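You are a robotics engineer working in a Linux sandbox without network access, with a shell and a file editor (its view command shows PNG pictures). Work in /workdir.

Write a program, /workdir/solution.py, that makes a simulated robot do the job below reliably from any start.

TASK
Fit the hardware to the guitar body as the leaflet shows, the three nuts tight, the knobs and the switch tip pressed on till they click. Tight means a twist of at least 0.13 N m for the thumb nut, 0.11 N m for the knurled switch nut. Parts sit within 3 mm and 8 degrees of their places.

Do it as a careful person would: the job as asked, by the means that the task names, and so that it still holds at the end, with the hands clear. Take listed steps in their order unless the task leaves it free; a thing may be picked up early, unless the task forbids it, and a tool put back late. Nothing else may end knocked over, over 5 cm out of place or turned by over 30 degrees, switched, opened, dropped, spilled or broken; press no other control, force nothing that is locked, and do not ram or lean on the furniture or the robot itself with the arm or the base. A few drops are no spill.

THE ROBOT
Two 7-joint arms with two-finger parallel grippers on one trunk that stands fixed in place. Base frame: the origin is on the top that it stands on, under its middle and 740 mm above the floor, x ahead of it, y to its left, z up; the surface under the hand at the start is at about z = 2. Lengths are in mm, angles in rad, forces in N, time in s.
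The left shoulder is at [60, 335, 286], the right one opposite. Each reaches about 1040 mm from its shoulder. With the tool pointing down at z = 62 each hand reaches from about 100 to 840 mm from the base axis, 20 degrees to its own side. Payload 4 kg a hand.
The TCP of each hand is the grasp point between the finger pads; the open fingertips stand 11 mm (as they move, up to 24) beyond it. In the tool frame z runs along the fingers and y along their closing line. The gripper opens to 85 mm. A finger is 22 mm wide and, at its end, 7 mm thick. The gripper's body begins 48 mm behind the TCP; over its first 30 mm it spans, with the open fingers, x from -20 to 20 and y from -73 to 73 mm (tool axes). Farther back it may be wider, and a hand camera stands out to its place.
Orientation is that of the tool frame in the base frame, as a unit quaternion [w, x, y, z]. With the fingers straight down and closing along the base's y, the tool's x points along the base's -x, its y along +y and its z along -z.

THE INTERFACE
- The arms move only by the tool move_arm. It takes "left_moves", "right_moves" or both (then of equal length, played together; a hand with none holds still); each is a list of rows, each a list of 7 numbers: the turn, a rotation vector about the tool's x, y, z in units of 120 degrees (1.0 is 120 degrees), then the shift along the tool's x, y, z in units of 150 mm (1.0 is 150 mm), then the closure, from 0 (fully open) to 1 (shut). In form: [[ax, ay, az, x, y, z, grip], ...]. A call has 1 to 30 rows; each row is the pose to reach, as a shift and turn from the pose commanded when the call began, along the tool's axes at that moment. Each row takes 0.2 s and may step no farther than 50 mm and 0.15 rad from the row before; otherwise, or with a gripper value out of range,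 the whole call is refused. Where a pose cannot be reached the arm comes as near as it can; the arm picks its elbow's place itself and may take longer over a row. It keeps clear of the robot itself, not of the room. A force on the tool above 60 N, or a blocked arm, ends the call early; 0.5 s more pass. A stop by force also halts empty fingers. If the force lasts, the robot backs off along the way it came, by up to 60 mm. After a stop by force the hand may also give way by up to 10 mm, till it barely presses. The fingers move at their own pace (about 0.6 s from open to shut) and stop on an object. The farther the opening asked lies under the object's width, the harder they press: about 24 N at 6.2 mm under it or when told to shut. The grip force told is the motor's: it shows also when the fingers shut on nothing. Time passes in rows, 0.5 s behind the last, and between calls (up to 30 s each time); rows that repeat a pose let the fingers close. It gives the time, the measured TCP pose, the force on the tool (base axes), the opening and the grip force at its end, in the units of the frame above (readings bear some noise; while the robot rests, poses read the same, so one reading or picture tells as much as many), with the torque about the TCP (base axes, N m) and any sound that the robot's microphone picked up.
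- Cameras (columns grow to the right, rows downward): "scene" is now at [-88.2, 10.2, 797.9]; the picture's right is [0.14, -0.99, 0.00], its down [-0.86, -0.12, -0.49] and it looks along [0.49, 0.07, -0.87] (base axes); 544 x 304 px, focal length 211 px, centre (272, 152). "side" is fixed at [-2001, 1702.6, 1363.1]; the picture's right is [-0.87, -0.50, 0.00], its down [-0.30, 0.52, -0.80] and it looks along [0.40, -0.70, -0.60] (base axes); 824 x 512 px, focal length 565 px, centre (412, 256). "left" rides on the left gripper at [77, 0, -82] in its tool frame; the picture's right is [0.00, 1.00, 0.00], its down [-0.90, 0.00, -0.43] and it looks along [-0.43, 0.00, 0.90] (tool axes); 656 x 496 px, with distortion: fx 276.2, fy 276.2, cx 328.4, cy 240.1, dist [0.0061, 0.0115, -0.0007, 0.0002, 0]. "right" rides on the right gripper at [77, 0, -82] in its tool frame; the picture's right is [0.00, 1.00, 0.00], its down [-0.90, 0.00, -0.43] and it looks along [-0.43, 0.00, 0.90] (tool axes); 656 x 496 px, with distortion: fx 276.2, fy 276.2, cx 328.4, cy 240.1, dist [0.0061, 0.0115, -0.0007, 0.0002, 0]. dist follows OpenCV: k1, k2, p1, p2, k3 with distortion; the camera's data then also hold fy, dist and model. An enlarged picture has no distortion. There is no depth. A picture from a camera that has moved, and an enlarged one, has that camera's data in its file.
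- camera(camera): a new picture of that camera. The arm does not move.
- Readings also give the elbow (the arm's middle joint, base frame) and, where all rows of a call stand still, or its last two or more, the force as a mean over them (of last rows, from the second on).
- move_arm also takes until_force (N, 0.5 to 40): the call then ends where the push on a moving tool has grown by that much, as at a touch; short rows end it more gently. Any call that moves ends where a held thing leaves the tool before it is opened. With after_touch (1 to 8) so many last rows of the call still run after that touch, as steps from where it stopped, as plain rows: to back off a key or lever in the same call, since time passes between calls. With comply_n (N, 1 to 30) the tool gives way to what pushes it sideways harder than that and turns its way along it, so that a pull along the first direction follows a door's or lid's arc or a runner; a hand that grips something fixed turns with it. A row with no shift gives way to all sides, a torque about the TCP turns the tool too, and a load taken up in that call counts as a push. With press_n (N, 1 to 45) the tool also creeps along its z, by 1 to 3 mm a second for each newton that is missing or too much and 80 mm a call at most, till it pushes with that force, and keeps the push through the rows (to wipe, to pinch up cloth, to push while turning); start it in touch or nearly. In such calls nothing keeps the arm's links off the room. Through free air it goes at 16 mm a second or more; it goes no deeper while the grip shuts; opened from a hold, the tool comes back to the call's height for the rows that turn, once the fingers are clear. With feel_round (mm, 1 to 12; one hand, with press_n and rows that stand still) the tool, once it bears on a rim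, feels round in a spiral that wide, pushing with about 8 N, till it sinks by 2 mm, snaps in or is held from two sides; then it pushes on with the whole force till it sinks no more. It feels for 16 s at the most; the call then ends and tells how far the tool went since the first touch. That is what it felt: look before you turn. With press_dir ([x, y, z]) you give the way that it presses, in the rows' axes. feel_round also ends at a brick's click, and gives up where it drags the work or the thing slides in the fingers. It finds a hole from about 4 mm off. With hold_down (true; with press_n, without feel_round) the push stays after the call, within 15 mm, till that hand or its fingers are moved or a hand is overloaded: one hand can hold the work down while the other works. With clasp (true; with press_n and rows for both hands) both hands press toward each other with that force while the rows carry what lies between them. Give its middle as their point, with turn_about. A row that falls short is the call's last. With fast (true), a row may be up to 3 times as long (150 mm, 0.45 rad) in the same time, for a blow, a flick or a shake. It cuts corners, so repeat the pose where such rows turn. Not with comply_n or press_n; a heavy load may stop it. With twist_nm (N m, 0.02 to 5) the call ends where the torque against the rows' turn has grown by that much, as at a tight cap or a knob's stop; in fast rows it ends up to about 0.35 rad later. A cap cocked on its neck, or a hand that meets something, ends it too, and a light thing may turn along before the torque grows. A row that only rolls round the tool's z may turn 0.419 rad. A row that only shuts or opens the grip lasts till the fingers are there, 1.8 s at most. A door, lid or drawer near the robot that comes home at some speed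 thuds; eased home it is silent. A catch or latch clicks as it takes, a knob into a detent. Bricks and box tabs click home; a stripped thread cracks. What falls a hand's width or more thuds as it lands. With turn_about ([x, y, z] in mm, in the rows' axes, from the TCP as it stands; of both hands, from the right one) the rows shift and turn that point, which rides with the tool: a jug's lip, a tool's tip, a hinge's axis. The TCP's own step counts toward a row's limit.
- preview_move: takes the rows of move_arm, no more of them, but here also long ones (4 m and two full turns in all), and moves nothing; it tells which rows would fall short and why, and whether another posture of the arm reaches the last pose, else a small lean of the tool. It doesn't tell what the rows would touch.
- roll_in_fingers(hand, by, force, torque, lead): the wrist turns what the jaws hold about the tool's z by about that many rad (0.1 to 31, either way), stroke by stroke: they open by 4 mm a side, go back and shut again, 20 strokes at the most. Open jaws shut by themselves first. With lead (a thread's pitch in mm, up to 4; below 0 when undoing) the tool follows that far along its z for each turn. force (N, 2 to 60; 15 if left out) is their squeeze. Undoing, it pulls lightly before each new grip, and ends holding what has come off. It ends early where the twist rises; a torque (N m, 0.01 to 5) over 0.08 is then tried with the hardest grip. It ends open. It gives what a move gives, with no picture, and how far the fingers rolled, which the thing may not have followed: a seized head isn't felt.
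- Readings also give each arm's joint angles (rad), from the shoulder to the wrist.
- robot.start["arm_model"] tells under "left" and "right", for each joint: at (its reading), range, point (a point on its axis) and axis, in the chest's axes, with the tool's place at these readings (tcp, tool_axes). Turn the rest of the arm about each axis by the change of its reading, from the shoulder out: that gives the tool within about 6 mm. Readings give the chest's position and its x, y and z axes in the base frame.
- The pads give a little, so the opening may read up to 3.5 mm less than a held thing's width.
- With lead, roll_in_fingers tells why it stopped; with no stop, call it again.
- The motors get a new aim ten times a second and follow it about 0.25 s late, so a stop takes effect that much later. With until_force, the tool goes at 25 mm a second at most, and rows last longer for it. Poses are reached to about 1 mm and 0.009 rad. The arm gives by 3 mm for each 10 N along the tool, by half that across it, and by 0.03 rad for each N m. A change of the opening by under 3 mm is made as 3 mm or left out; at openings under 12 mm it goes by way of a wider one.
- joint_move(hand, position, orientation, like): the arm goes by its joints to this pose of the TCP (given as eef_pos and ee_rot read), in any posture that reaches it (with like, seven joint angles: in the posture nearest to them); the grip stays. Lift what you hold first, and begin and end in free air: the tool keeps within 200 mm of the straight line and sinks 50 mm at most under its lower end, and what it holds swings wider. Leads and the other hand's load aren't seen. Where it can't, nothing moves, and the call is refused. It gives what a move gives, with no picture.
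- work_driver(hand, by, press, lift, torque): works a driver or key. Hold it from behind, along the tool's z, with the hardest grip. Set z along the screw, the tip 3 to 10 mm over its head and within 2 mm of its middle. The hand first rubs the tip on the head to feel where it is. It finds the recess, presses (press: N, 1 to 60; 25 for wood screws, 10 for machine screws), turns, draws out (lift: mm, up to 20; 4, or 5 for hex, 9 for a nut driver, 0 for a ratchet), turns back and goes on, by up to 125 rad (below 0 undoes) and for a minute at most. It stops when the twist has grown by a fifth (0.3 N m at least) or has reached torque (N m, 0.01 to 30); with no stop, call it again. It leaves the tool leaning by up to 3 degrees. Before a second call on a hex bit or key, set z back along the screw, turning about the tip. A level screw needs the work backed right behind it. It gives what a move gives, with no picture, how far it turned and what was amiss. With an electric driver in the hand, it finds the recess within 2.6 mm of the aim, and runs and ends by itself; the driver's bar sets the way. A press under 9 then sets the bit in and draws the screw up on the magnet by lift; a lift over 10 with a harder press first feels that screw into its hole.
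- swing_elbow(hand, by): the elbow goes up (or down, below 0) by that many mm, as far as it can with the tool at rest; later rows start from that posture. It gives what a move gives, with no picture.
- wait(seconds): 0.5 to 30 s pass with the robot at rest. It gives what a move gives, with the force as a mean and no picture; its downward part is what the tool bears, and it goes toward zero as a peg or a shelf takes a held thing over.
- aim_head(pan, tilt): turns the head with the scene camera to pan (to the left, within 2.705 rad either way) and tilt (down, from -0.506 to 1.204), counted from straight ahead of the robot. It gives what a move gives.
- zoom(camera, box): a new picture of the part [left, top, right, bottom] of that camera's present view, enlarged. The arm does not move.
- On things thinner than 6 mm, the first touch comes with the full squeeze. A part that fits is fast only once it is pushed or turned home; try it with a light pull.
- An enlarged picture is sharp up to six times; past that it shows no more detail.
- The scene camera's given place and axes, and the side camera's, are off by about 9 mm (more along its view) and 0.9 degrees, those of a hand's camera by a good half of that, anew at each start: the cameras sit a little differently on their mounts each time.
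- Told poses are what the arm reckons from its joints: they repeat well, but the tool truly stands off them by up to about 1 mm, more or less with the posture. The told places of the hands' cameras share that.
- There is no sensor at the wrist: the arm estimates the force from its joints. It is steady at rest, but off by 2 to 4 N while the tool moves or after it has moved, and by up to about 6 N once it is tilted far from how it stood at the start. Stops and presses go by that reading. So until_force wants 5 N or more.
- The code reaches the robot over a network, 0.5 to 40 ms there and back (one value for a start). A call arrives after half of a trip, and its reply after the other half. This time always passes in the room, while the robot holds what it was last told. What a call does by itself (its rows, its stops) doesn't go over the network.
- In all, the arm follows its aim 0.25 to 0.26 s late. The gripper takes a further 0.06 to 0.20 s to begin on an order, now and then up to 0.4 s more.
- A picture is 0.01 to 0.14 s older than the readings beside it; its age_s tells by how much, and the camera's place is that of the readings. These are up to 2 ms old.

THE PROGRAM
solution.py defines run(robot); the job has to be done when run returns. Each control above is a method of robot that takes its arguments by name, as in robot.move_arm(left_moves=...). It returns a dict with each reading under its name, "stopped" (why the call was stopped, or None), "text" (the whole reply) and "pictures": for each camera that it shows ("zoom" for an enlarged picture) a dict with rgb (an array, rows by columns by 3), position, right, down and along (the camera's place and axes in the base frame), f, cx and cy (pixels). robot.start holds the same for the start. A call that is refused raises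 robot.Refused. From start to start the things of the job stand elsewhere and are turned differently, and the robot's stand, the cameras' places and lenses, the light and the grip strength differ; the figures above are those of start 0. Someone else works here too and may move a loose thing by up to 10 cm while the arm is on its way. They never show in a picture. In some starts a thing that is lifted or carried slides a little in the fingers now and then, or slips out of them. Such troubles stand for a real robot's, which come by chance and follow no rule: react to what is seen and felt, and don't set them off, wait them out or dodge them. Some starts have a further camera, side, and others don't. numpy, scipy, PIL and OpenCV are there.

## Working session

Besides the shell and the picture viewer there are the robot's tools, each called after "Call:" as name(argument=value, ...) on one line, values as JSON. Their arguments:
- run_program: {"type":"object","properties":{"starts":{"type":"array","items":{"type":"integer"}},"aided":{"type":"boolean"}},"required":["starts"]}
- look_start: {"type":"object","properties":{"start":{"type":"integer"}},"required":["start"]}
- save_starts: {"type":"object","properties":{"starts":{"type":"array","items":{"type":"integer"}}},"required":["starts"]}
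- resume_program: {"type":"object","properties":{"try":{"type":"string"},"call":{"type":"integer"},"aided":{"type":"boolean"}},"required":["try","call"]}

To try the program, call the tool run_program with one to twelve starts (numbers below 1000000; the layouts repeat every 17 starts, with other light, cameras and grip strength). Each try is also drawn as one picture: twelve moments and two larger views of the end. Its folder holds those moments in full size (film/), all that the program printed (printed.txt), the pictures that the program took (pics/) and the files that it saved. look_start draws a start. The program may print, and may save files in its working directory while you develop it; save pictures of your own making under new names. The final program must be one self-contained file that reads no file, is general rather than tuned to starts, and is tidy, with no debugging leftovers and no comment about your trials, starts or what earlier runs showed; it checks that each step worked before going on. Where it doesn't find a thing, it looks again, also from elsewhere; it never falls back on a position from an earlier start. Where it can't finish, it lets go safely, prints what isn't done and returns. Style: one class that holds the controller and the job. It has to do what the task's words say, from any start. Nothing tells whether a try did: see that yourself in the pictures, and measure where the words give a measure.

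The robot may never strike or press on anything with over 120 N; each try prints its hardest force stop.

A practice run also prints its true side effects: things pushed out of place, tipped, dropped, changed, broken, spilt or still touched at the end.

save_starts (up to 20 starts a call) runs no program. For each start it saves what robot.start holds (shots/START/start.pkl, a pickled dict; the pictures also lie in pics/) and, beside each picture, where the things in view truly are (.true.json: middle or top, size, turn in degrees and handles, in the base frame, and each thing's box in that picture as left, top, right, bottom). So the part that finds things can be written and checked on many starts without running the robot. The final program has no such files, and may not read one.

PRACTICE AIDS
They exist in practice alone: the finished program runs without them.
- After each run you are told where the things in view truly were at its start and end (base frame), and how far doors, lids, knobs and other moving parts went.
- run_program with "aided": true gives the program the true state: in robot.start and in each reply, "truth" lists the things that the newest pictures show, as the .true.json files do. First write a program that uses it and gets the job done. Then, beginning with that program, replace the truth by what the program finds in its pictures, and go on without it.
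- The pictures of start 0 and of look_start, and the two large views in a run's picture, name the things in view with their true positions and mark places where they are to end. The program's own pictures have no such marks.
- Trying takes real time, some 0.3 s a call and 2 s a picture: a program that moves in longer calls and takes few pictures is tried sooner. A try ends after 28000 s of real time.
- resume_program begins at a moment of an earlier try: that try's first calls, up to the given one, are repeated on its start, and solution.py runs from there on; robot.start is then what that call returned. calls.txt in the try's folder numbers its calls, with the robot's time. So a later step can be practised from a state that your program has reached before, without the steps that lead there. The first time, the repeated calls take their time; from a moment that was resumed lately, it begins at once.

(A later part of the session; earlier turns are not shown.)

```bash
cd /workdir/dev; cat src/40_arm.py src/50_views.py
```

```text
    # ------------------------------------------------------------------ arms

    def reading(self, hand):
        """The pose of the tool, as last read."""
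        w, x, y, z = self.state[hand + "_ee_rot"]
        rotation = Rotation.from_quat([x, y, z, w]).as_matrix()
        return frame(rotation, np.array(self.state[hand + "_eef_pos"]) + self.bias[hand])

    def opening(self, hand):
        return self.state[hand + "_grip_width"]

    def play(self, hand, poses, opening=None, **options):
        """Runs the tool through the poses; tells whether nothing stopped it."""
        if opening is not None:
            self.closure[hand] = float(np.clip(1 - opening / FULL_OPENING, 0, 1))
        for first in range(0, len(poses), 30):
            chunk = np.array(poses[first:first + 30])
            steps = np.linalg.inv(self.aim[hand]) @ chunk
            rows = np.c_[rotvec(steps) / np.radians(120), steps[:, :3, 3] / 150,
                         np.full(len(steps), self.closure[hand])]
            self.state = self.robot.move_arm(**{hand + "_moves": rows.tolist()}, **options)
            self.aim[hand] = chunk[-1]
            if self.state["stopped"]:
                self.aim[hand] = self.reading(hand)
                return False
        return True

    def line(self, hand, goal, opening=None, step=30.0, rest=0, **options):
        """Moves the tool straight to a pose and lets it rest there for some rows."""
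        poses = self.steps([self.aim[hand], goal], step) + [goal] * rest
        return self.play(hand, poses, opening, **options)

    def set_fingers(self, hand, opening):
        self.play(hand, [self.aim[hand]] * 2, opening)

    def settle(self, hand):
        """Lets the arm come to rest in free air, where its pose equals its aim."""
        self.state = self.robot.wait(seconds=1.2)
        self.aim[hand] = self.reading(hand)

    @staticmethod
    def steps(corners, step, angle=0.13):
        """Poses along straight lines through the corners, short enough for rows."""
        poses = []
        for start, goal in zip(corners, corners[1:]):
            shift = goal[:3, 3] - start[:3, 3]
            spin = rotvec(goal[:3, :3] @ start[:3, :3].T)
            count = int(np.ceil(max(np.linalg.norm(shift) / step, np.linalg.norm(spin) / angle, 1e-3)))
            share = np.arange(1, count + 1)[:, None] / count
            poses += list(frame(turn(share * spin) @ start[:3, :3], start[:3, 3] + share * shift))
        return poses

    def wrist(self, hand, poses):
        """The wrist's place, counted from the shoulder."""
        return poses[..., :3, 3] - WRIST_TO_TCP * poses[..., :3, 2] - self.shoulder[hand]

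    def strain(self, hand, poses):
        """How awkward tool poses are for an arm with its elbow up; inf if out of reach."""
        wrist = self.wrist(hand, poses)
        span, radius = np.linalg.norm(wrist, axis=-1), np.hypot(wrist[..., 0], wrist[..., 1])
        outward = unit(wrist * [1, 1, 0])
        cosine = (UPPER_ARM ** 2 + span ** 2 - FOREARM ** 2) / (2 * UPPER_ARM * span)
        rise = np.arctan2(wrist[..., 2], radius) + np.arccos(np.clip(cosine, -1, 1))
        forearm = unit(wrist - UPPER_ARM * (np.cos(rise)[..., None] * outward + np.sin(rise)[..., None] * UP))
        side = np.cross(UP, outward)
        along, aside, under = (np.sum(poses[..., :3, 2] * axis, -1)
                               for axis in (forearm, side, np.cross(side, forearm)))
        bend = np.arccos(np.clip(along, -1, 1))
        twist = np.arctan(aside / np.where(np.abs(under) < 1e-6, 1e-6, under))
        hinge = np.cos(twist)[..., None] * side - np.sin(twist)[..., None] * np.cross(side, forearm)
        roll = np.abs(np.arctan2(np.sum(poses[..., :3, 0] * hinge, -1), -np.sum(poses[..., :3, 1] * hinge, -1)))
        bearing = np.abs(np.arctan2(wrist[..., 1], wrist[..., 0]))
        cost = (np.maximum(0, 330 - span) / 50) ** 2 + (np.maximum(0, span - 640) / 50) ** 2
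        cost += 0.1 * roll + (np.maximum(0, roll - 2.2) / 0.5) ** 2 + (np.maximum(0, bend - 1.6) / 0.3) ** 2
        cost += twist ** 2 + (np.maximum(0, 0.4 - bend) / 0.25) ** 2 + (np.maximum(0, bearing - 1.5) / 0.4) ** 2
        feasible = (span > REACH[0]) & (span < REACH[1]) & (radius > 170) & (bend < 1.95) & (roll < 3.0)
        return np.where(feasible & (bearing < 2.2), cost, np.inf)

    def polar(self, hand, pose):
        """A pose as bearing and radius of the wrist, height of the TCP, lean and roll."""
        wrist = self.wrist(hand, pose)
        bearing = np.arctan2(wrist[1], wrist[0])
        axes = turn(-bearing * UP) @ pose[:3, :3]
        lean = swing(-UP, axes[:, 2])
        across = turn(-lean) @ axes[:, 0]
        return np.array([bearing, np.hypot(*wrist[:2]), pose[2, 3], *lean[:2], np.arctan2(across[1], across[0])])

    def from_polar(self, hand, polar):
        """The reverse of polar; the tool leans about its TCP where the wrist would be out of reach."""
        bearing, radius, height, *lean, roll = polar
        axes = turn(bearing * UP) @ turn([*lean, 0]) @ turn(roll * UP) @ TOOL_DOWN
        outward = np.array([np.cos(bearing), np.sin(bearing), 0])
        place = self.shoulder[hand] + radius * outward + WRIST_TO_TCP * axes[:, 2]
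        extra = np.array(sorted(np.arange(-0.6, 0.61, 0.02), key=abs))
        poses = frame(turn(extra[:, None] * np.cross(UP, outward)) @ axes, [*place[:2], height])
        span = np.linalg.norm(self.wrist(hand, poses), axis=1)
        return poses[np.argmin(np.abs(span - np.clip(span, REACH[0] - 4, REACH[1] + 4)))]

    def route(self, hand, goal):
        """Rows that take the tool up, round the shoulder above all things, and down to the goal."""
        start, end = self.polar(hand, self.aim[hand]), self.polar(hand, goal)
        joints = self.state[hand + "_joint angles"]
        wound = joints[6] * (-1 if hand == "left" else 1)
        start[5] = wound + wrap(start[5] - wound)
        legs = [[self.aim[hand], goal]] if np.abs((end - start) / [0.3, 120, 150, 0.3, 0.3, 1]).max() < 1 else []
        for level in (0, 130, 170, 220, 280, 350):
            corners = [start, start.copy(), end.copy(), end]
            for corner in corners[1:3]:
                corner[2] = max(corner[2], level)
            legs.append([self.aim[hand]] + [
                self.from_polar(hand, a + (b - a) * share) for a, b in zip(corners, corners[1:])
                for share in np.linspace(0, 1, 1 + int(np.ceil(np.abs((b - a) / ROUTE_STEP).max())))[1:]] + [goal])
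        routes = [self.steps(leg, 40.0) for leg in legs]
        ends = self.clearance(np.array([self.aim[hand], goal]), self.opening(hand), self.load[hand], wide=True)
        room = []
        for poses in routes:
            clear = self.clearance(np.array(self.steps([self.aim[hand]] + poses, 12.0)),
                                   self.opening(hand), self.load[hand], wide=True)
            room.append(clear.min())
            if room[-1] >= min(15.0, ends.min() - 1.0):
                return poses
        return routes[int(np.argmax(room))]

    def travel(self, hand, goal, opening=None):
        """Takes the tool through free air to a pose; tells whether it got there."""
        other = HANDS[1 - HANDS.index(hand)]
        if not self.parked[other]:
            self.park(other)
        self.parked[hand] = False
        return self.fly(hand, goal, opening)

    def fly(self, hand, goal, opening=None):
        self.play(hand, self.route(hand, goal) + [goal] * 4, opening)
        if self.arrived(hand, goal):
            return True
        self.settle(hand)
        return False

    def arrived(self, hand, goal):
        miss = np.linalg.inv(goal) @ self.reading(hand)
        return np.linalg.norm(miss[:3, 3]) < 2.5 and np.linalg.norm(rotvec(miss)) < 0.02

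    def park(self, hand):
        """Takes a hand out to its own side, clear of the other one."""
        side = 1 if hand == "left" else -1
        self.fly(hand, self.from_polar(hand, [side * 1.15, 360, 330, 0, 0, 0]))
        self.parked[hand] = True

    # ------------------------------------------------------------- obstacles

    @staticmethod
    def cells(points):
        index = np.rint((np.asarray(points)[..., :2] - MAP_CORNER) / MAP_CELL).astype(int)
        return np.clip(index[..., 0], 0, MAP_SHAPE[0] - 1), np.clip(index[..., 1], 0, MAP_SHAPE[1] - 1)

    def set_heights(self, heights):
        """Keeps a height map, and a copy with everything grown for the bulky parts of the hand."""
        self.heights = heights
        self.grown = cv2.dilate(heights, np.ones((11, 11), np.uint8))

    def clearance(self, poses, opening, load=None, wide=False):
        """The height by which the hand, and the points that it carries, clear all things."""
        fingers, hand = gripper_points(opening)
        if load is not None:
            fingers = np.vstack([fingers, load])
        room = []
        for points, heights, spare in ((fingers, self.grown if wide else self.heights, 0), (hand, self.grown, 6)):
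            placed = points @ np.swapaxes(poses[..., :3, :3], -1, -2) + poses[..., None, :3, 3]
            room.append((placed[..., 2] - heights[self.cells(placed)]).min(-1) - spare)
        return np.minimum(*room)

    # --------------------------------------------------------------- cameras

    def picture(self, hand, box):
        """An enlarged picture of a box in a hand camera's view."""
        shot = self.robot.zoom(camera=hand, box=[float(edge) for edge in box])["pictures"]["zoom"]
        axes = Rotation.from_matrix(np.c_[shot["right"], shot["down"], shot["along"]]).as_matrix()
        tool = frame(axes, shot["position"]) @ np.linalg.inv(CAMERA_MOUNT)
        return SimpleNamespace(hand=hand, rgb=shot["rgb"], tool=tool, eye=tool @ self.mount[hand], focal=shot["f"],
                               centre=np.array([shot["cx"], shot["cy"]]) - 0.5, opening=self.opening(hand))

    def look(self, hand, point, radius):
        """A picture from where the hand stands, just wide enough for a ball round the point."""
        lens = self.robot.start["pictures"][hand]
        height, width = lens["rgb"].shape[:2]
        x, y, depth = within(self.reading(hand) @ self.mount[hand], point)
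        half = np.clip(lens["f"] * radius * np.sqrt(x * x + y * y + depth * depth) / depth ** 2,
                       height / 12, height / 2.1) * np.array([width / height, 1])
        middle = np.clip(lens["f"] * np.array([x, y]) / depth + [lens["cx"], lens["cy"]], half, [width, height] - half)
        return self.picture(hand, [*(middle - half), *(middle + half)])

    def viewpoints(self, hand, point, direction, distance):
        """Tool poses that see the point from a direction, and what each costs."""
        eye = point + distance * unit(direction)
        outward = unit((point - self.shoulder[hand]) * [1, 1, 0])
        roll, lean, sway = grid(np.arange(24) * np.pi / 12, np.arange(-0.6, 0.91, 0.15), [-0.3, 0, 0.3]).T
        tilt = -lean[:, None] * np.cross(UP, outward) + sway[:, None] * outward
        axes = turn(tilt) @ turn(roll[:, None] * UP) @ TOOL_DOWN
        poses = frame(axes, eye - axes @ CAMERA_MOUNT[:3, 3])
        x, y, depth = (-unit(direction) @ axes @ CAMERA_MOUNT[:3, :3]).T
        seen = (depth > 0) & (np.abs(x) < 0.45 * depth) & (y > -0.6 * depth) & (y < -0.08 * depth)
        poses, x, tilt = poses[seen], x[seen], tilt[seen]
        here = self.polar(hand, self.aim[hand])
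        effort = np.array([np.abs(self.polar(hand, pose) - here)[3:].sum() for pose in poses])
        cost = self.strain(hand, poses) + 2 * x ** 2 + 2 * (tilt ** 2).sum(1) + 0.3 * effort
        return poses, np.where(self.clearance(poses, FULL_OPENING, wide=True) > 15, cost, np.inf)

    def view_from(self, hand, point, direction, distance, radius):
        """A picture of the point from about that direction and distance, or None."""
        outward = unit((point - self.shoulder[hand]) * [1, 1, 0])
        for spare, slant in ((0, 0), (40, 0), (0, 0.25), (0, -0.25), (90, 0), (60, 0.45), (60, -0.45), (160, 0)):
            poses, cost = self.viewpoints(hand, point, unit(direction) + slant * outward, distance + spare)
            if np.isfinite(cost).any() and self.travel(hand, poses[np.argmin(cost)]):
                return self.look(hand, point, radius)
        return None
```

```bash
cd /workdir/dev; cat tworld.py tcal.py collect.py load.py show.py mont.py
```

```text
from ortho import *
def polygon_points(c):
    g=grid(np.arange(-250,250,2),np.arange(-250,250,2),[0]); cc=c[:,:2].astype(np.float32)
    return g[[cv2.pointPolygonTest(cc,(p[0],p[1]),False)>=0 for p in g]]
BP=polygon_points(BODY_OUTLINE)
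def job(r):
    V,T=survey(r); V=[prep(v) for v in V]; t0=time.time(); M=chart(V,16.); out=''
    b=[t for t in T if t['name']=='guitar body'][0]; P=map_places(); c=np.array(b['centre'])*[1,1,0]+[10,-20,0]
    dist=np.linalg.norm(P-c,axis=2)
    val,body=best_match(M['teal'],BP,np.radians(np.arange(0,360,4)),20,dist<120)
    R=turn(np.radians(b['yaw'])*UP); out+=f"{r} body {val:.2f} {(body[:3,3]-b['centre']+R@[17,0,0])[:2]} {np.degrees(rotvec(body[:3,:3]@R.T))[2]:.0f}"
    onbody=area(carry(body,BODY_OUTLINE),2)
    val,lf=best_match(M['paper'],grid(np.arange(0,14,2),np.arange(-210,211,2),[0]),np.radians(np.arange(-10,11,1.)),14,(dist<450)&~onbody)
    out+=f" leaf {val:.2f} {lf[:2,3]} {np.degrees(rotvec(lf))[2]:.0f}"
    L=within(lf,P); behind=(L[...,0]>-6)&(np.abs(L[...,1])<222)
    ok=(dist<650)&~onbody&~behind; boards=[]
    e=lambda v,p:edges_seen(BOARD,within(p,v.eye[:3,3]))
    for i in range(2):
        val,bd=best_match(M['sharp'],rim(1,0,BOARD_SIZE[:2]/2-1,np.zeros(2),1)[0],np.radians(np.arange(0,180,2)),8,ok)
        b2=fit(V,bd,e,np.zeros(3),[5,5,1,1e-3,1e-3,.03],[5,3,2,1,.7]); f,w=edge_support(V,b2,e,.6); boards.append(b2)
        out+=f"\n   board {val:.2f} {bd[:2,3]} {b2[:3,3]} {np.degrees(rotvec(b2))[2]:.0f} {f/w:.2f}"; ok&=np.linalg.norm(P-bd[:3,3],axis=2)>140
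    out+=str([(t['centre'],t['yaw']) for t in T if 'board' in t['name'] or 'ar leaf' in t['name']])
    ok=(np.abs(P[...,1]-c[1])<560)&(P[...,0]>40)&~grown(onbody,4)&~behind&(L[...,0]<175)
    for q in((60,330),(60,-330),(-20,0)): ok&=np.linalg.norm(P[...,:2]-q,axis=2)>62
    parts=[t for t in T if t['name'] in KN]; left=list(parts); extra=[]
    while True:
        best=None
        ks=[k for k in KINDS if any(t['name']==k.name for t in left)]
        if not ks: break
        k=sorted(ks,key=lambda k:-k.size[1])[0]
        lay=sum(M[n]*(1 if n==k.colour else .3) for n in PART_COLOURS)
        allow=ok.copy(); fails=0
        while fails<6:
            fp=k.skin if k is not SWITCH_TIP else k.skin*1.15
            val,p=best_match(lay*ok,fp,[0] if k.round else np.radians(np.arange(0,180,12)),8,allow)
            d=[np.abs(np.array(t['centre'][:2])-p[:2,3]).max() for t in left]; i=np.argmin(d); o=KN[left[i]['name']]
            if d[i]<13 and o.colour==k.colour and o.round==k.round:
                t=left.pop(i); extra.append(f"{t['name'][:7]}:{val:.2f}/{d[i]:.0f}"+'!'*fails)
                m=np.zeros(MAP_SHAPE,bool); m[cells(carry(frame(turn(np.radians(t['yaw'])*UP),t['centre']),o.skin),2)]=True; ok&=~grown(m,3); break
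            fails+=1; extra.append(f"[x {k.name[:7]} {val:.2f} {p[:2,3]-[0,c[1]]} {d[i]:.0f}]"); allow&=np.linalg.norm(P-p[:3,3],axis=2)>15
        else: left=[t for t in left if t['name']!=k.name]; extra.append('MISSED '+k.name)
    return out+f"\n   {time.time()-t0:.0f}s "+' '.join(e for e in extra if '!' in e or '[' in e or 'MISS' in e)+' min %.2f'%min(float(e.split(':')[1][:4]) for e in extra if ':' in e)
if __name__=='__main__':
    with Pool(2) as P:
        for o in P.imap(job,RUNS): print(o)
from show import *
def prep(v):
    v.tones=tones(v.rgb); v.soft=cv2.GaussianBlur(v.tones,(0,0),2); return v
def draw(v,pose,edges,col=(0,0,255),im=None):
    im=v.rgb[...,::-1].copy() if im is None else im
    for u in trace(v,pose,edges)[1]: cv2.circle(im,tuple((u*16).astype(int)),14,col,-1,cv2.LINE_AA,4)
    return im
def calib(vs):
    for v in vs: prep(v); v.eye=CAMERA_MOUNT
    edges=lambda v,pose:pad_edges(v.opening)
    ax=CAMERA_MOUNT[:3,:3]
    poses=[frame(origin=d*ax[:,2]) for d in np.arange(-15,15.1,1.5)]
    shifts=grid(np.arange(-13,13.1,.7),np.arange(-13,13.1,.7),[0])@ax.T
    c=search(vs,poses,shifts,edges,np.zeros(3),1.0)[:2]
    c=[fit(vs,p,edges,np.zeros(3),[9,9,9,.012,.012,.012],[1.5,1,.7,.5,.35,.25,.2,.15]) for p in c]
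    s=[edge_support(vs,p,edges,0.15) for p in c]
    i=np.argmax([a for a,b in s])
    return c[i],s,edges
if __name__=='__main__':
    cal={};ims=[]
    for r in RUNS:
        V,_=load(r,('fing',))
        for h in HANDS:
            vs=[v for v in V if v.hand==h]; t=time.time()
            p,s,e=calib(vs); cal[r,h]=np.linalg.inv(p)@CAMERA_MOUNT
            print(r,h,cal[r,h][:3,3]-CAMERA_MOUNT[:3,3],rotvec(p)*1000,np.array([a/b for a,b in s]),'%.1f'%(time.time()-t))
            ims.append(draw(vs[3],p,e))
    pickle.dump(cal,open('cal010.pkl','wb')); mont(ims[::3][:9],3,600)

import pickle, time
class Rec:
    """wraps robot; logs"""
    def __init__(s,r): s._r=r; s.start=r.start; s.Refused=r.Refused; s.truth={}; s.note(r.start); s.nz=0
    def note(s,o):
        for t in o.get('truth',[]) or []: s.truth[(t['name'],tuple(np.round(np.array(t['centre'])/8)))]=t
    def __getattr__(s,n):
        f=getattr(s._r,n)
        def g(**k):
            o=f(**k); s.note(o)
            if n=='zoom': s.nz+=1
            if o.get('stopped'): print('STOP',n,o['stopped'][:200])
            return o
        return g
NAMES={'humbucker':55,'pickup ring':62,'bridge post':36,'bridge':60,'tailpiece':66,'switch ring':36,'thumb nut':36,'black volume knob':36,'cream tone knob':36,'knurled switch nut':36,'switch tip':36}
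def run(robot):
    robot=Rec(robot); f=GuitarFitter(robot); log=[]
    def keep(tag,v):
        if v is None: print('no view',tag[-1]); return
        log.append((tag,robot.nz-1,dict(hand=v.hand,tool=v.tool,focal=v.focal,centre=v.centre,opening=v.opening,joints=f.state[v.hand+'_joint angles'],reading=f.reading(v.hand))))
    body=[t for t in robot.truth.values() if t['name']=='guitar body'][0]; by=body['centre'][1]
    H=np.zeros(MAP_SHAPE,np.float32); X,Y=np.meshgrid(MAP_CORNER[0]+2*np.arange(650),MAP_CORNER[1]+2*np.arange(1400),indexing='ij')
    H[:]=55; H[(Y>by+490)]=115
    H=np.maximum(H,np.where((np.abs(Y-by)<240)|(Y>by+480),np.clip((X-520)*1.38,0,270),0)); H[X>740]=2000
    for c,r in(((60,330),55),((60,-330),55),((-20,0),70)): H[np.hypot(X-c[0],Y-c[1])<r]=330
    f.set_heights(H.astype(np.float32))
    robot.aim_head(pan=2.5,tilt=-0.4); robot.camera(camera='scene')
    for h in HANDS:
        side=1 if h=='left' else -1
        ok=f.travel(h,f.from_polar(h,[side*0.2,340,330,0,-0.5,0]),85)
        keep(('fing',0),f.picture(h,[108,200,548,496]))
        keep(('fing',1),f.picture(h,[120,260,310,404])); keep(('fing',2),f.picture(h,[346,260,536,404]))
        f.play(h,[f.aim[h]]*8,30); keep(('fing',3),f.picture(h,[230,255,426,403]))
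        f.play(h,[f.aim[h]]*3,85)
    spots=[np.array([x,by+dy,10.]) for i,dy in enumerate(np.arange(-450,451,225)) for x in ((220,490) if i%2==0 else (490,220))]
    def best(P,d,D):
        c={h:np.min(f.viewpoints(h,P,d,D)[1],initial=np.inf)+(0 if not f.parked[h] else 0.5) for h in HANDS}
        return min(c,key=lambda h:(c[h],abs(np.linalg.norm((P-f.shoulder[h])[:2])-450)))
    for P in spots:
        h=best(P,UP,400); keep(('survey',P),f.view_from(h,P,UP,400,170))
    parts=sorted([t for t in robot.truth.values() if t['name'] in NAMES],key=lambda t:-t['centre'][1])
    print(len(parts),'parts')
    for t in parts:
        P=np.array(t['centre'])+np.random.randn(3)*[3,3,5]
        h=best(P,UP,190); o=unit((P-f.shoulder[h])*[1,1,0]); s=np.cross(UP,o)
        for d in(UP+0.3*s,UP-0.3*s):
            keep(('part',t,P),f.view_from(h,P,d,190,NAMES[t['name']]))
        if t['tilt']>45:
            keep(('part',t,P),f.view_from(h,P,UP-0.5*o,200,NAMES[t['name']]))
    pickle.dump((log,list(robot.truth.values())),open('log.pkl','wb'))
import sys,glob,pickle,cv2,numpy as np,importlib,time
sys.path.insert(0,'/workdir/dev')
from mont import mont
import fitter
from fitter import *
np.set_printoptions(precision=2, suppress=True, linewidth=200)
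def load(run,kinds=None):
    log,truth=pickle.load(open(f'/workdir/runs/{run}/log.pkl','rb'))
    fs=sorted(glob.glob(f'/workdir/runs/{run}/pics/*zoom.png'),key=lambda f:int(f.split('/')[-1].split('_')[0]))
    out=[]
    for tag,i,d in log:
        if kinds and tag[0] not in kinds: continue
        v=SimpleNamespace(**d); v.tag=tag; v.rgb=cv2.imread(fs[i])[...,::-1].copy(); v.eye=v.tool@CAMERA_MOUNT; out.append(v)
    return out,truth
from load import *
import os
RUNS=sorted(d for d in os.listdir('/workdir/runs') if d.startswith(('009','010')))
def show(name,n=12,cols=4,w=400,filt=lambda t:True,skip=0,every=1):
    ims=[];lab=[]
    for r in RUNS:
        vs,_=load(r,('part',))
        for v in vs:
            t=v.tag[1]
            if t['name'] in name and filt(t):
                ims.append(v.rgb[...,::-1]); lab.append(f"{r[9:]} T{t['tilt']} z{t['foot_top_z']}")
    ims=ims[skip::every][:n]; lab=lab[skip::every][:n]
    mont(ims,cols,w,labels=lab)
if __name__=='__main__':
    show(sys.argv[1].split(','),every=int(sys.argv[2]))
import sys,cv2,numpy as np
def mont(ims,cols,w=None,out='/workdir/pics/a.png',labels=None):
    ims=[cv2.imread(i) if isinstance(i,str) else i for i in ims]
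    if w: ims=[cv2.resize(i,(w,int(i.shape[0]*w/i.shape[1])),interpolation=cv2.INTER_AREA if w<i.shape[1] else cv2.INTER_CUBIC) for i in ims]
    H=max(i.shape[0] for i in ims);W=max(i.shape[1] for i in ims)
    rows=(len(ims)+cols-1)//cols
    o=np.zeros((H*rows,W*cols,3),np.uint8)
    for k,i in enumerate(ims):
        if i.ndim==2: i=cv2.cvtColor(i,cv2.COLOR_GRAY2BGR)
        y,x=divmod(k,cols); o[y*H:y*H+i.shape[0],x*W:x*W+i.shape[1]]=i
        if labels: cv2.putText(o,str(labels[k]),(x*W+3,y*H+14),0,0.45,(0,0,255),1,cv2.LINE_AA)
    cv2.imwrite(out,o)
if __name__=='__main__':
    cols=int(sys.argv[1]);w=int(sys.argv[2]); fs=sys.argv[3:]
    mont(fs,cols,w or None,labels=[f.split('/')[-1][:-4] for f in fs])
```

```bash
cd /workdir; ls runs start0 start0/pics shots | head -80; cat dev/ortho.py; ls runs/010_start18; cat start0/pics/000_scene.json | head -50
```

```text
runs:
002_start0
003_start0
004_start0
005_start0
006_start0
006_start17
006_start34
007_start0
007_start7
007_start9
008_start0
009_start0
009_start14
010_start108
010_start126
010_start144
010_start162
010_start18
010_start180
010_start198
010_start216
010_start36
010_start54
010_start72
010_start90

shots:
0
1
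10
11
12
13
14
15
16
2
3
4
5
6
7
8
9

start0:
pics

start0/pics:
000_left.json
000_left.png
000_right.json
000_right.png
000_scene.json
000_scene.png
000_side.json
000_side.png
from tparts import *
def survey(r):
    V,T=load(r,('survey',))
    for v in V: v.eye=v.tool@cal[r,v.hand]
    return V,T
def ortho(V,by,z=9,res=1.5):
    X,Y=np.meshgrid(np.arange(760,-20,-res),np.arange(by+720,by-720,-res),indexing='ij')
    P=np.dstack([X,Y,0*X+z]); out=np.zeros(X.shape+(3,),np.uint8); best=np.full(X.shape,1e9)
    for v in V:
        u,_=project(v,P); ok=(u>0).all(2)&(u[...,0]<655)&(u[...,1]<501)
        d=np.linalg.norm(P[...,:2]-v.tag[1][:2],axis=2); m=ok&(d<best)
        out[m]=sample(v.rgb,u)[m]; best[m]=d[m]
    return out[...,::-1]
if __name__=='__main__':
    ims=[];lab=[]
    for r in [RUNS[int(i)] for i in sys.argv[1:]]:
        V,T=survey(r); by=[t for t in T if t['name']=='guitar body'][0]['centre'][1]
        ims.append(ortho(V,by)); lab.append(r)
    mont(ims,2,labels=lab)
    print(sorted({t['name'] for t in T}))
calls.txt
film
film.png
log.pkl
pics
printed.txt
solution.py
{"position": [-88.2, 10.2, 797.9], "right": [0.1415, -0.9899, 0.0], "down": [-0.8604, -0.1229, -0.4946], "along": [0.4896, 0.07, -0.8691], "f": 211.1, "cx": 272.0, "cy": 152.0, "age_s": 0.026}
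```

View /workdir/start0/pics/000_scene.png

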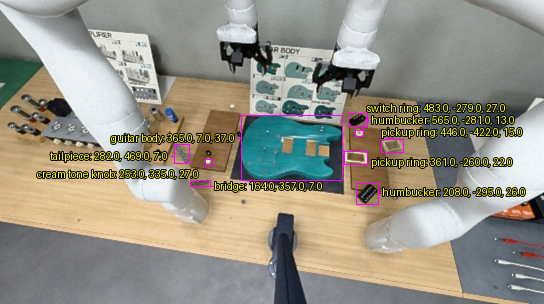

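View /workdir/start0/pics/000_side.png

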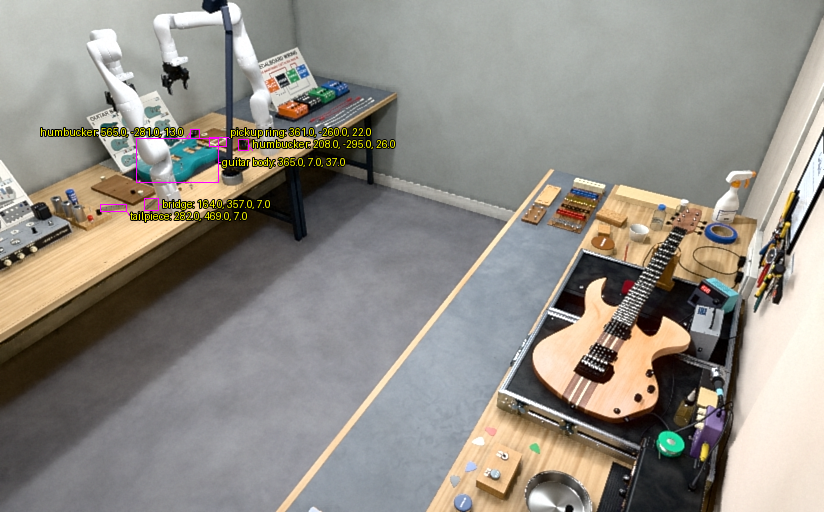

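```bash
cd /workdir/dev; export OMP_NUM_THREADS=1 OPENBLAS_NUM_THREADS=1; python3 ortho.py 0 1 9 13; cat tparts.py; cat ../shots/0/pics/*scene.true.json | head -c 2500; ls ../shots/0 ../shots/0/pics
```

```text
['black volume knob', 'bridge', 'bridge post', 'cream tone knob', 'filter capacitor', 'guitar body', 'guitar leaflet', 'humbucker', 'knob board', 'knurled switch nut', 'pickup board', 'pickup ring', 'switch ring', 'switch tip', 'tailpiece', 'thumb nut', 'valve shield']
from show import *
from tcal import prep,draw
from multiprocessing import Pool
cal=pickle.load(open('/workdir/dev/cal010.pkl','rb'))
KN={k.name:k for k in KINDS}
def groups(r):
    V,_=load(r,('part',)); G={}
    for v in V:
        v.eye=v.tool@cal[r,v.hand]; G.setdefault((v.tag[1]['name'],tuple(v.tag[1]['centre'])),[]).append(v)
    return list(G.values())
def attitudes(k):
    if k.round:
        L=[]
        for tilt in np.radians(np.arange(0,181,15)):
            n=max(1,int(round(24*np.sin(tilt))))
            L+=[turn(a*UP)@turn([tilt,0,0]) for a in np.arange(n)*2*np.pi/n]
        return np.array(L)
    L=[]
    for roll,pitches,span in((0,(0,14,-14,28,-28),180),(25,(0,15,-15),360),(90,(0,14,-14),360),(180,(0,14,-14),180)):
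        for p in pitches:
            L+=[turn(np.radians(a)*UP)@turn([np.radians(p),0,0])@turn([0,np.radians(roll),0]) for a in np.arange(0,span,6)]
    return np.array(L)
def edges_of(k): return lambda v,pose:edges_seen(k.solid,within(pose,v.eye[:3,3]))
def find(vs,k,P,levels=(1,18)):
    A=attitudes(k); low=np.array([(k.skin@a[2]).min() for a in A]); e=edges_of(k)
    tol=0.6+k.size.max()/45
    c=[]
    for lv in levels:
        o=np.r_[P[:2],0]-(A@k.middle)*[1,1,0]; o[:,2]=lv-low
        sh=grid(np.arange(-14,14.1,tol*.9),np.arange(-14,14.1,tol*.9),[0])
        c+=search(vs,frame(A,o),sh,e,k.middle,tol,8)
    c=[fit(vs,p,e,k.middle,[5,5,3,.2,.2,.2],[1.5*tol,tol,tol*.6,.6,.4,.3]) for p in c]
    s=np.array([edge_support(vs,p,e) for p in c])
    m=s[:,0]-0.3*s[:,1]; o=np.argsort(-m)
    return [(c[i],m[i],s[i]) for i in o]
def tilt(p): return np.degrees(np.arccos(np.clip(p[2,2],-1,1)))
def job(a):
    r,names=a; out=[]
    for vs in groups(r):
        t=vs[0].tag[1]; k=KN[t['name']]
        if names and t['name'] not in names: continue
        for v in vs: prep(v)
        t0=time.time(); res=find(vs,k,vs[0].tag[2]); p,m,s=res[0]
        d=carry(p,k.middle)-t['centre']
        alt=[x[1] for x in res if x[0][:3,2]@p[:3,2]<0.8]
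        bad=np.abs(d).max()>2 or abs(tilt(p)-t['tilt'])>6
        out.append((r,t,p,bad,f"{r[9:]:4s}{t['name'][:12]:13s} n{len(vs)} T{t['tilt']:3d} est{tilt(p):4.0f} d{d} m{m:.0f} alt{max(alt,default=0):.0f} {s[0]:.0f}/{s[1]:.0f} {time.time()-t0:.1f}s"))
    return out
def crop(v,im,c,k,w=300):
    u,sc=project(v,np.array(c,float)); s=int(k.size.max()*sc*1.2+14*sc)
    return cv2.resize(cv2.getRectSubPix(im,(s,s),tuple(map(float,u))),(w,w),interpolation=cv2.INTER_CUBIC)
if __name__=='__main__':
    names=sys.argv[1].split(',') if len(sys.argv)>1 else None
    with Pool(2) as P: R=sum(P.map(job,[(r,names) for r in RUNS],1),[])
    pickle.dump(R,open('res.pkl','wb'))
    print(len(R),'bad',sum(x[3] for x in R))
    for x in sorted(R,key=lambda x:x[1]['name']):
        if x[3]: print(x[4])
{"time_s": 0.0, "things": [{"name": "guitar body", "centre": [365.0, 7.0, 37.0], "size": [414.0, 304.0, 70.0], "yaw": -90.0, "tilt": 0, "foot_top_z": [2.0, 72.0], "box": [241, 115, 342, 180]}, {"name": "humbucker", "centre": [565.0, -281.0, 13.0], "size": [38.0, 70.0, 26.0], "yaw": 40.0, "tilt": 0, "foot_top_z": [0.0, 26.0], "box": [348, 113, 367, 126]}, {"name": "pickup ring", "centre": [361.0, -260.0, 22.0], "size": [47.0, 90.0, 8.0], "yaw": -179.0, "tilt": 0, "foot_top_z": [18.0, 26.0], "box": [344, 151, 367, 164]}, {"name": "humbucker", "centre": [208.0, -295.0, 26.0], "size": [38.0, 70.0, 26.0], "yaw": 55.0, "tilt": 20, "foot_top_z": [0.0, 52.0], "box": [356, 183, 378, 204]}, {"name": "pickup ring", "centre": [446.0, -422.0, 15.0], "size": [47.0, 90.0, 8.0], "yaw": 22.0, "tilt": 12, "foot_top_z": [0.0, 29.0], "box": [381, 139, 403, 152]}, {"name": "bridge post", "centre": [362.0, 259.0, 20.0], "size": [18.0, 18.0, 32.0], "yaw": -51.0, "tilt": 1, "foot_top_z": [4.0, 36.0]}, {"name": "bridge",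 "centre": [164.0, 357.0, 7.0], "size": [14.0, 88.0, 15.0], "yaw": -163.0, "tilt": 0, "foot_top_z": [0.0, 15.0], "box": [190, 180, 210, 186]}, {"name": "tailpiece", "centre": [282.0, 469.0, 7.0], "size": [20.0, 102.0, 14.0], "yaw": 136.0, "tilt": 0, "foot_top_z": [0.0, 14.0], "box": [174, 144, 189, 163]}, {"name": "switch ring", "centre": [483.0, -279.0, 27.0], "size": [34.0, 34.0, 2.0], "yaw": -90.0, "tilt": 0, "foot_top_z": [26.0, 28.0], "box": [355, 130, 363, 136]}, {"name": "thumb nut", "centre": [155.0, 195.0, 6.0], "size": [18.0, 18.0, 12.0], "yaw": -21.0, "tilt": 0, "foot_top_z": [0.0, 12.0]}, {"name": "black volume knob", "centre": [293.0, 346.0, 27.0], "size": [22.0, 22.0, 18.0], "yaw": -16.0, "tilt": 0, "foot_top_z": [18.0, 36.0]}, {"name": "cream tone knob", "centre": [565.0, 312.0, 9.0], "size": [22.0, 22.0, 18.0], "yaw": 156.0, "tilt": 0, "foot_top_z": [0.0, 18.0]}, {"name": "thumb nut", "centre": [182.0, 128.0, 6.0], "size": [18.0, 18.0, 12.0], "yaw": -76.0, "tilt": 0, "foot_top_z": [0.0, 12.0]}, {"name": "black volume knob", "centre": [413.0, 245.0, 10.0], "size": [22.0, 22.0, 18.0], "yaw": 122.0, "tilt": 7, "foot_top_z": [0.0, 20.0]}, {"name": "cream tone knob", "centre": [253.0, 335.0, 27.0], "size": [22.0, 22.0, 18.0], "yaw": 21.0, "tilt": 0, "foot_top_z": [18.0, 36.0], "box": [205, 159, 212, 165]}, {"name": "knurled switch nut", "centre": [216.0, -409.0, 4.0], "size": [19.0, 19.0, 8.0], "yaw": -21.0, "tilt": 0, "foot_top_z": [0.0, 8.0]}]}../shots/0:
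pics
start.pkl

../shots/0/pics:
000_left.json
000_left.png
000_left.true.json
000_right.json
000_right.png
000_right.true.json
000_scene.json
000_scene.png
000_scene.true.json
000_side.json
000_side.png
000_side.true.json
```

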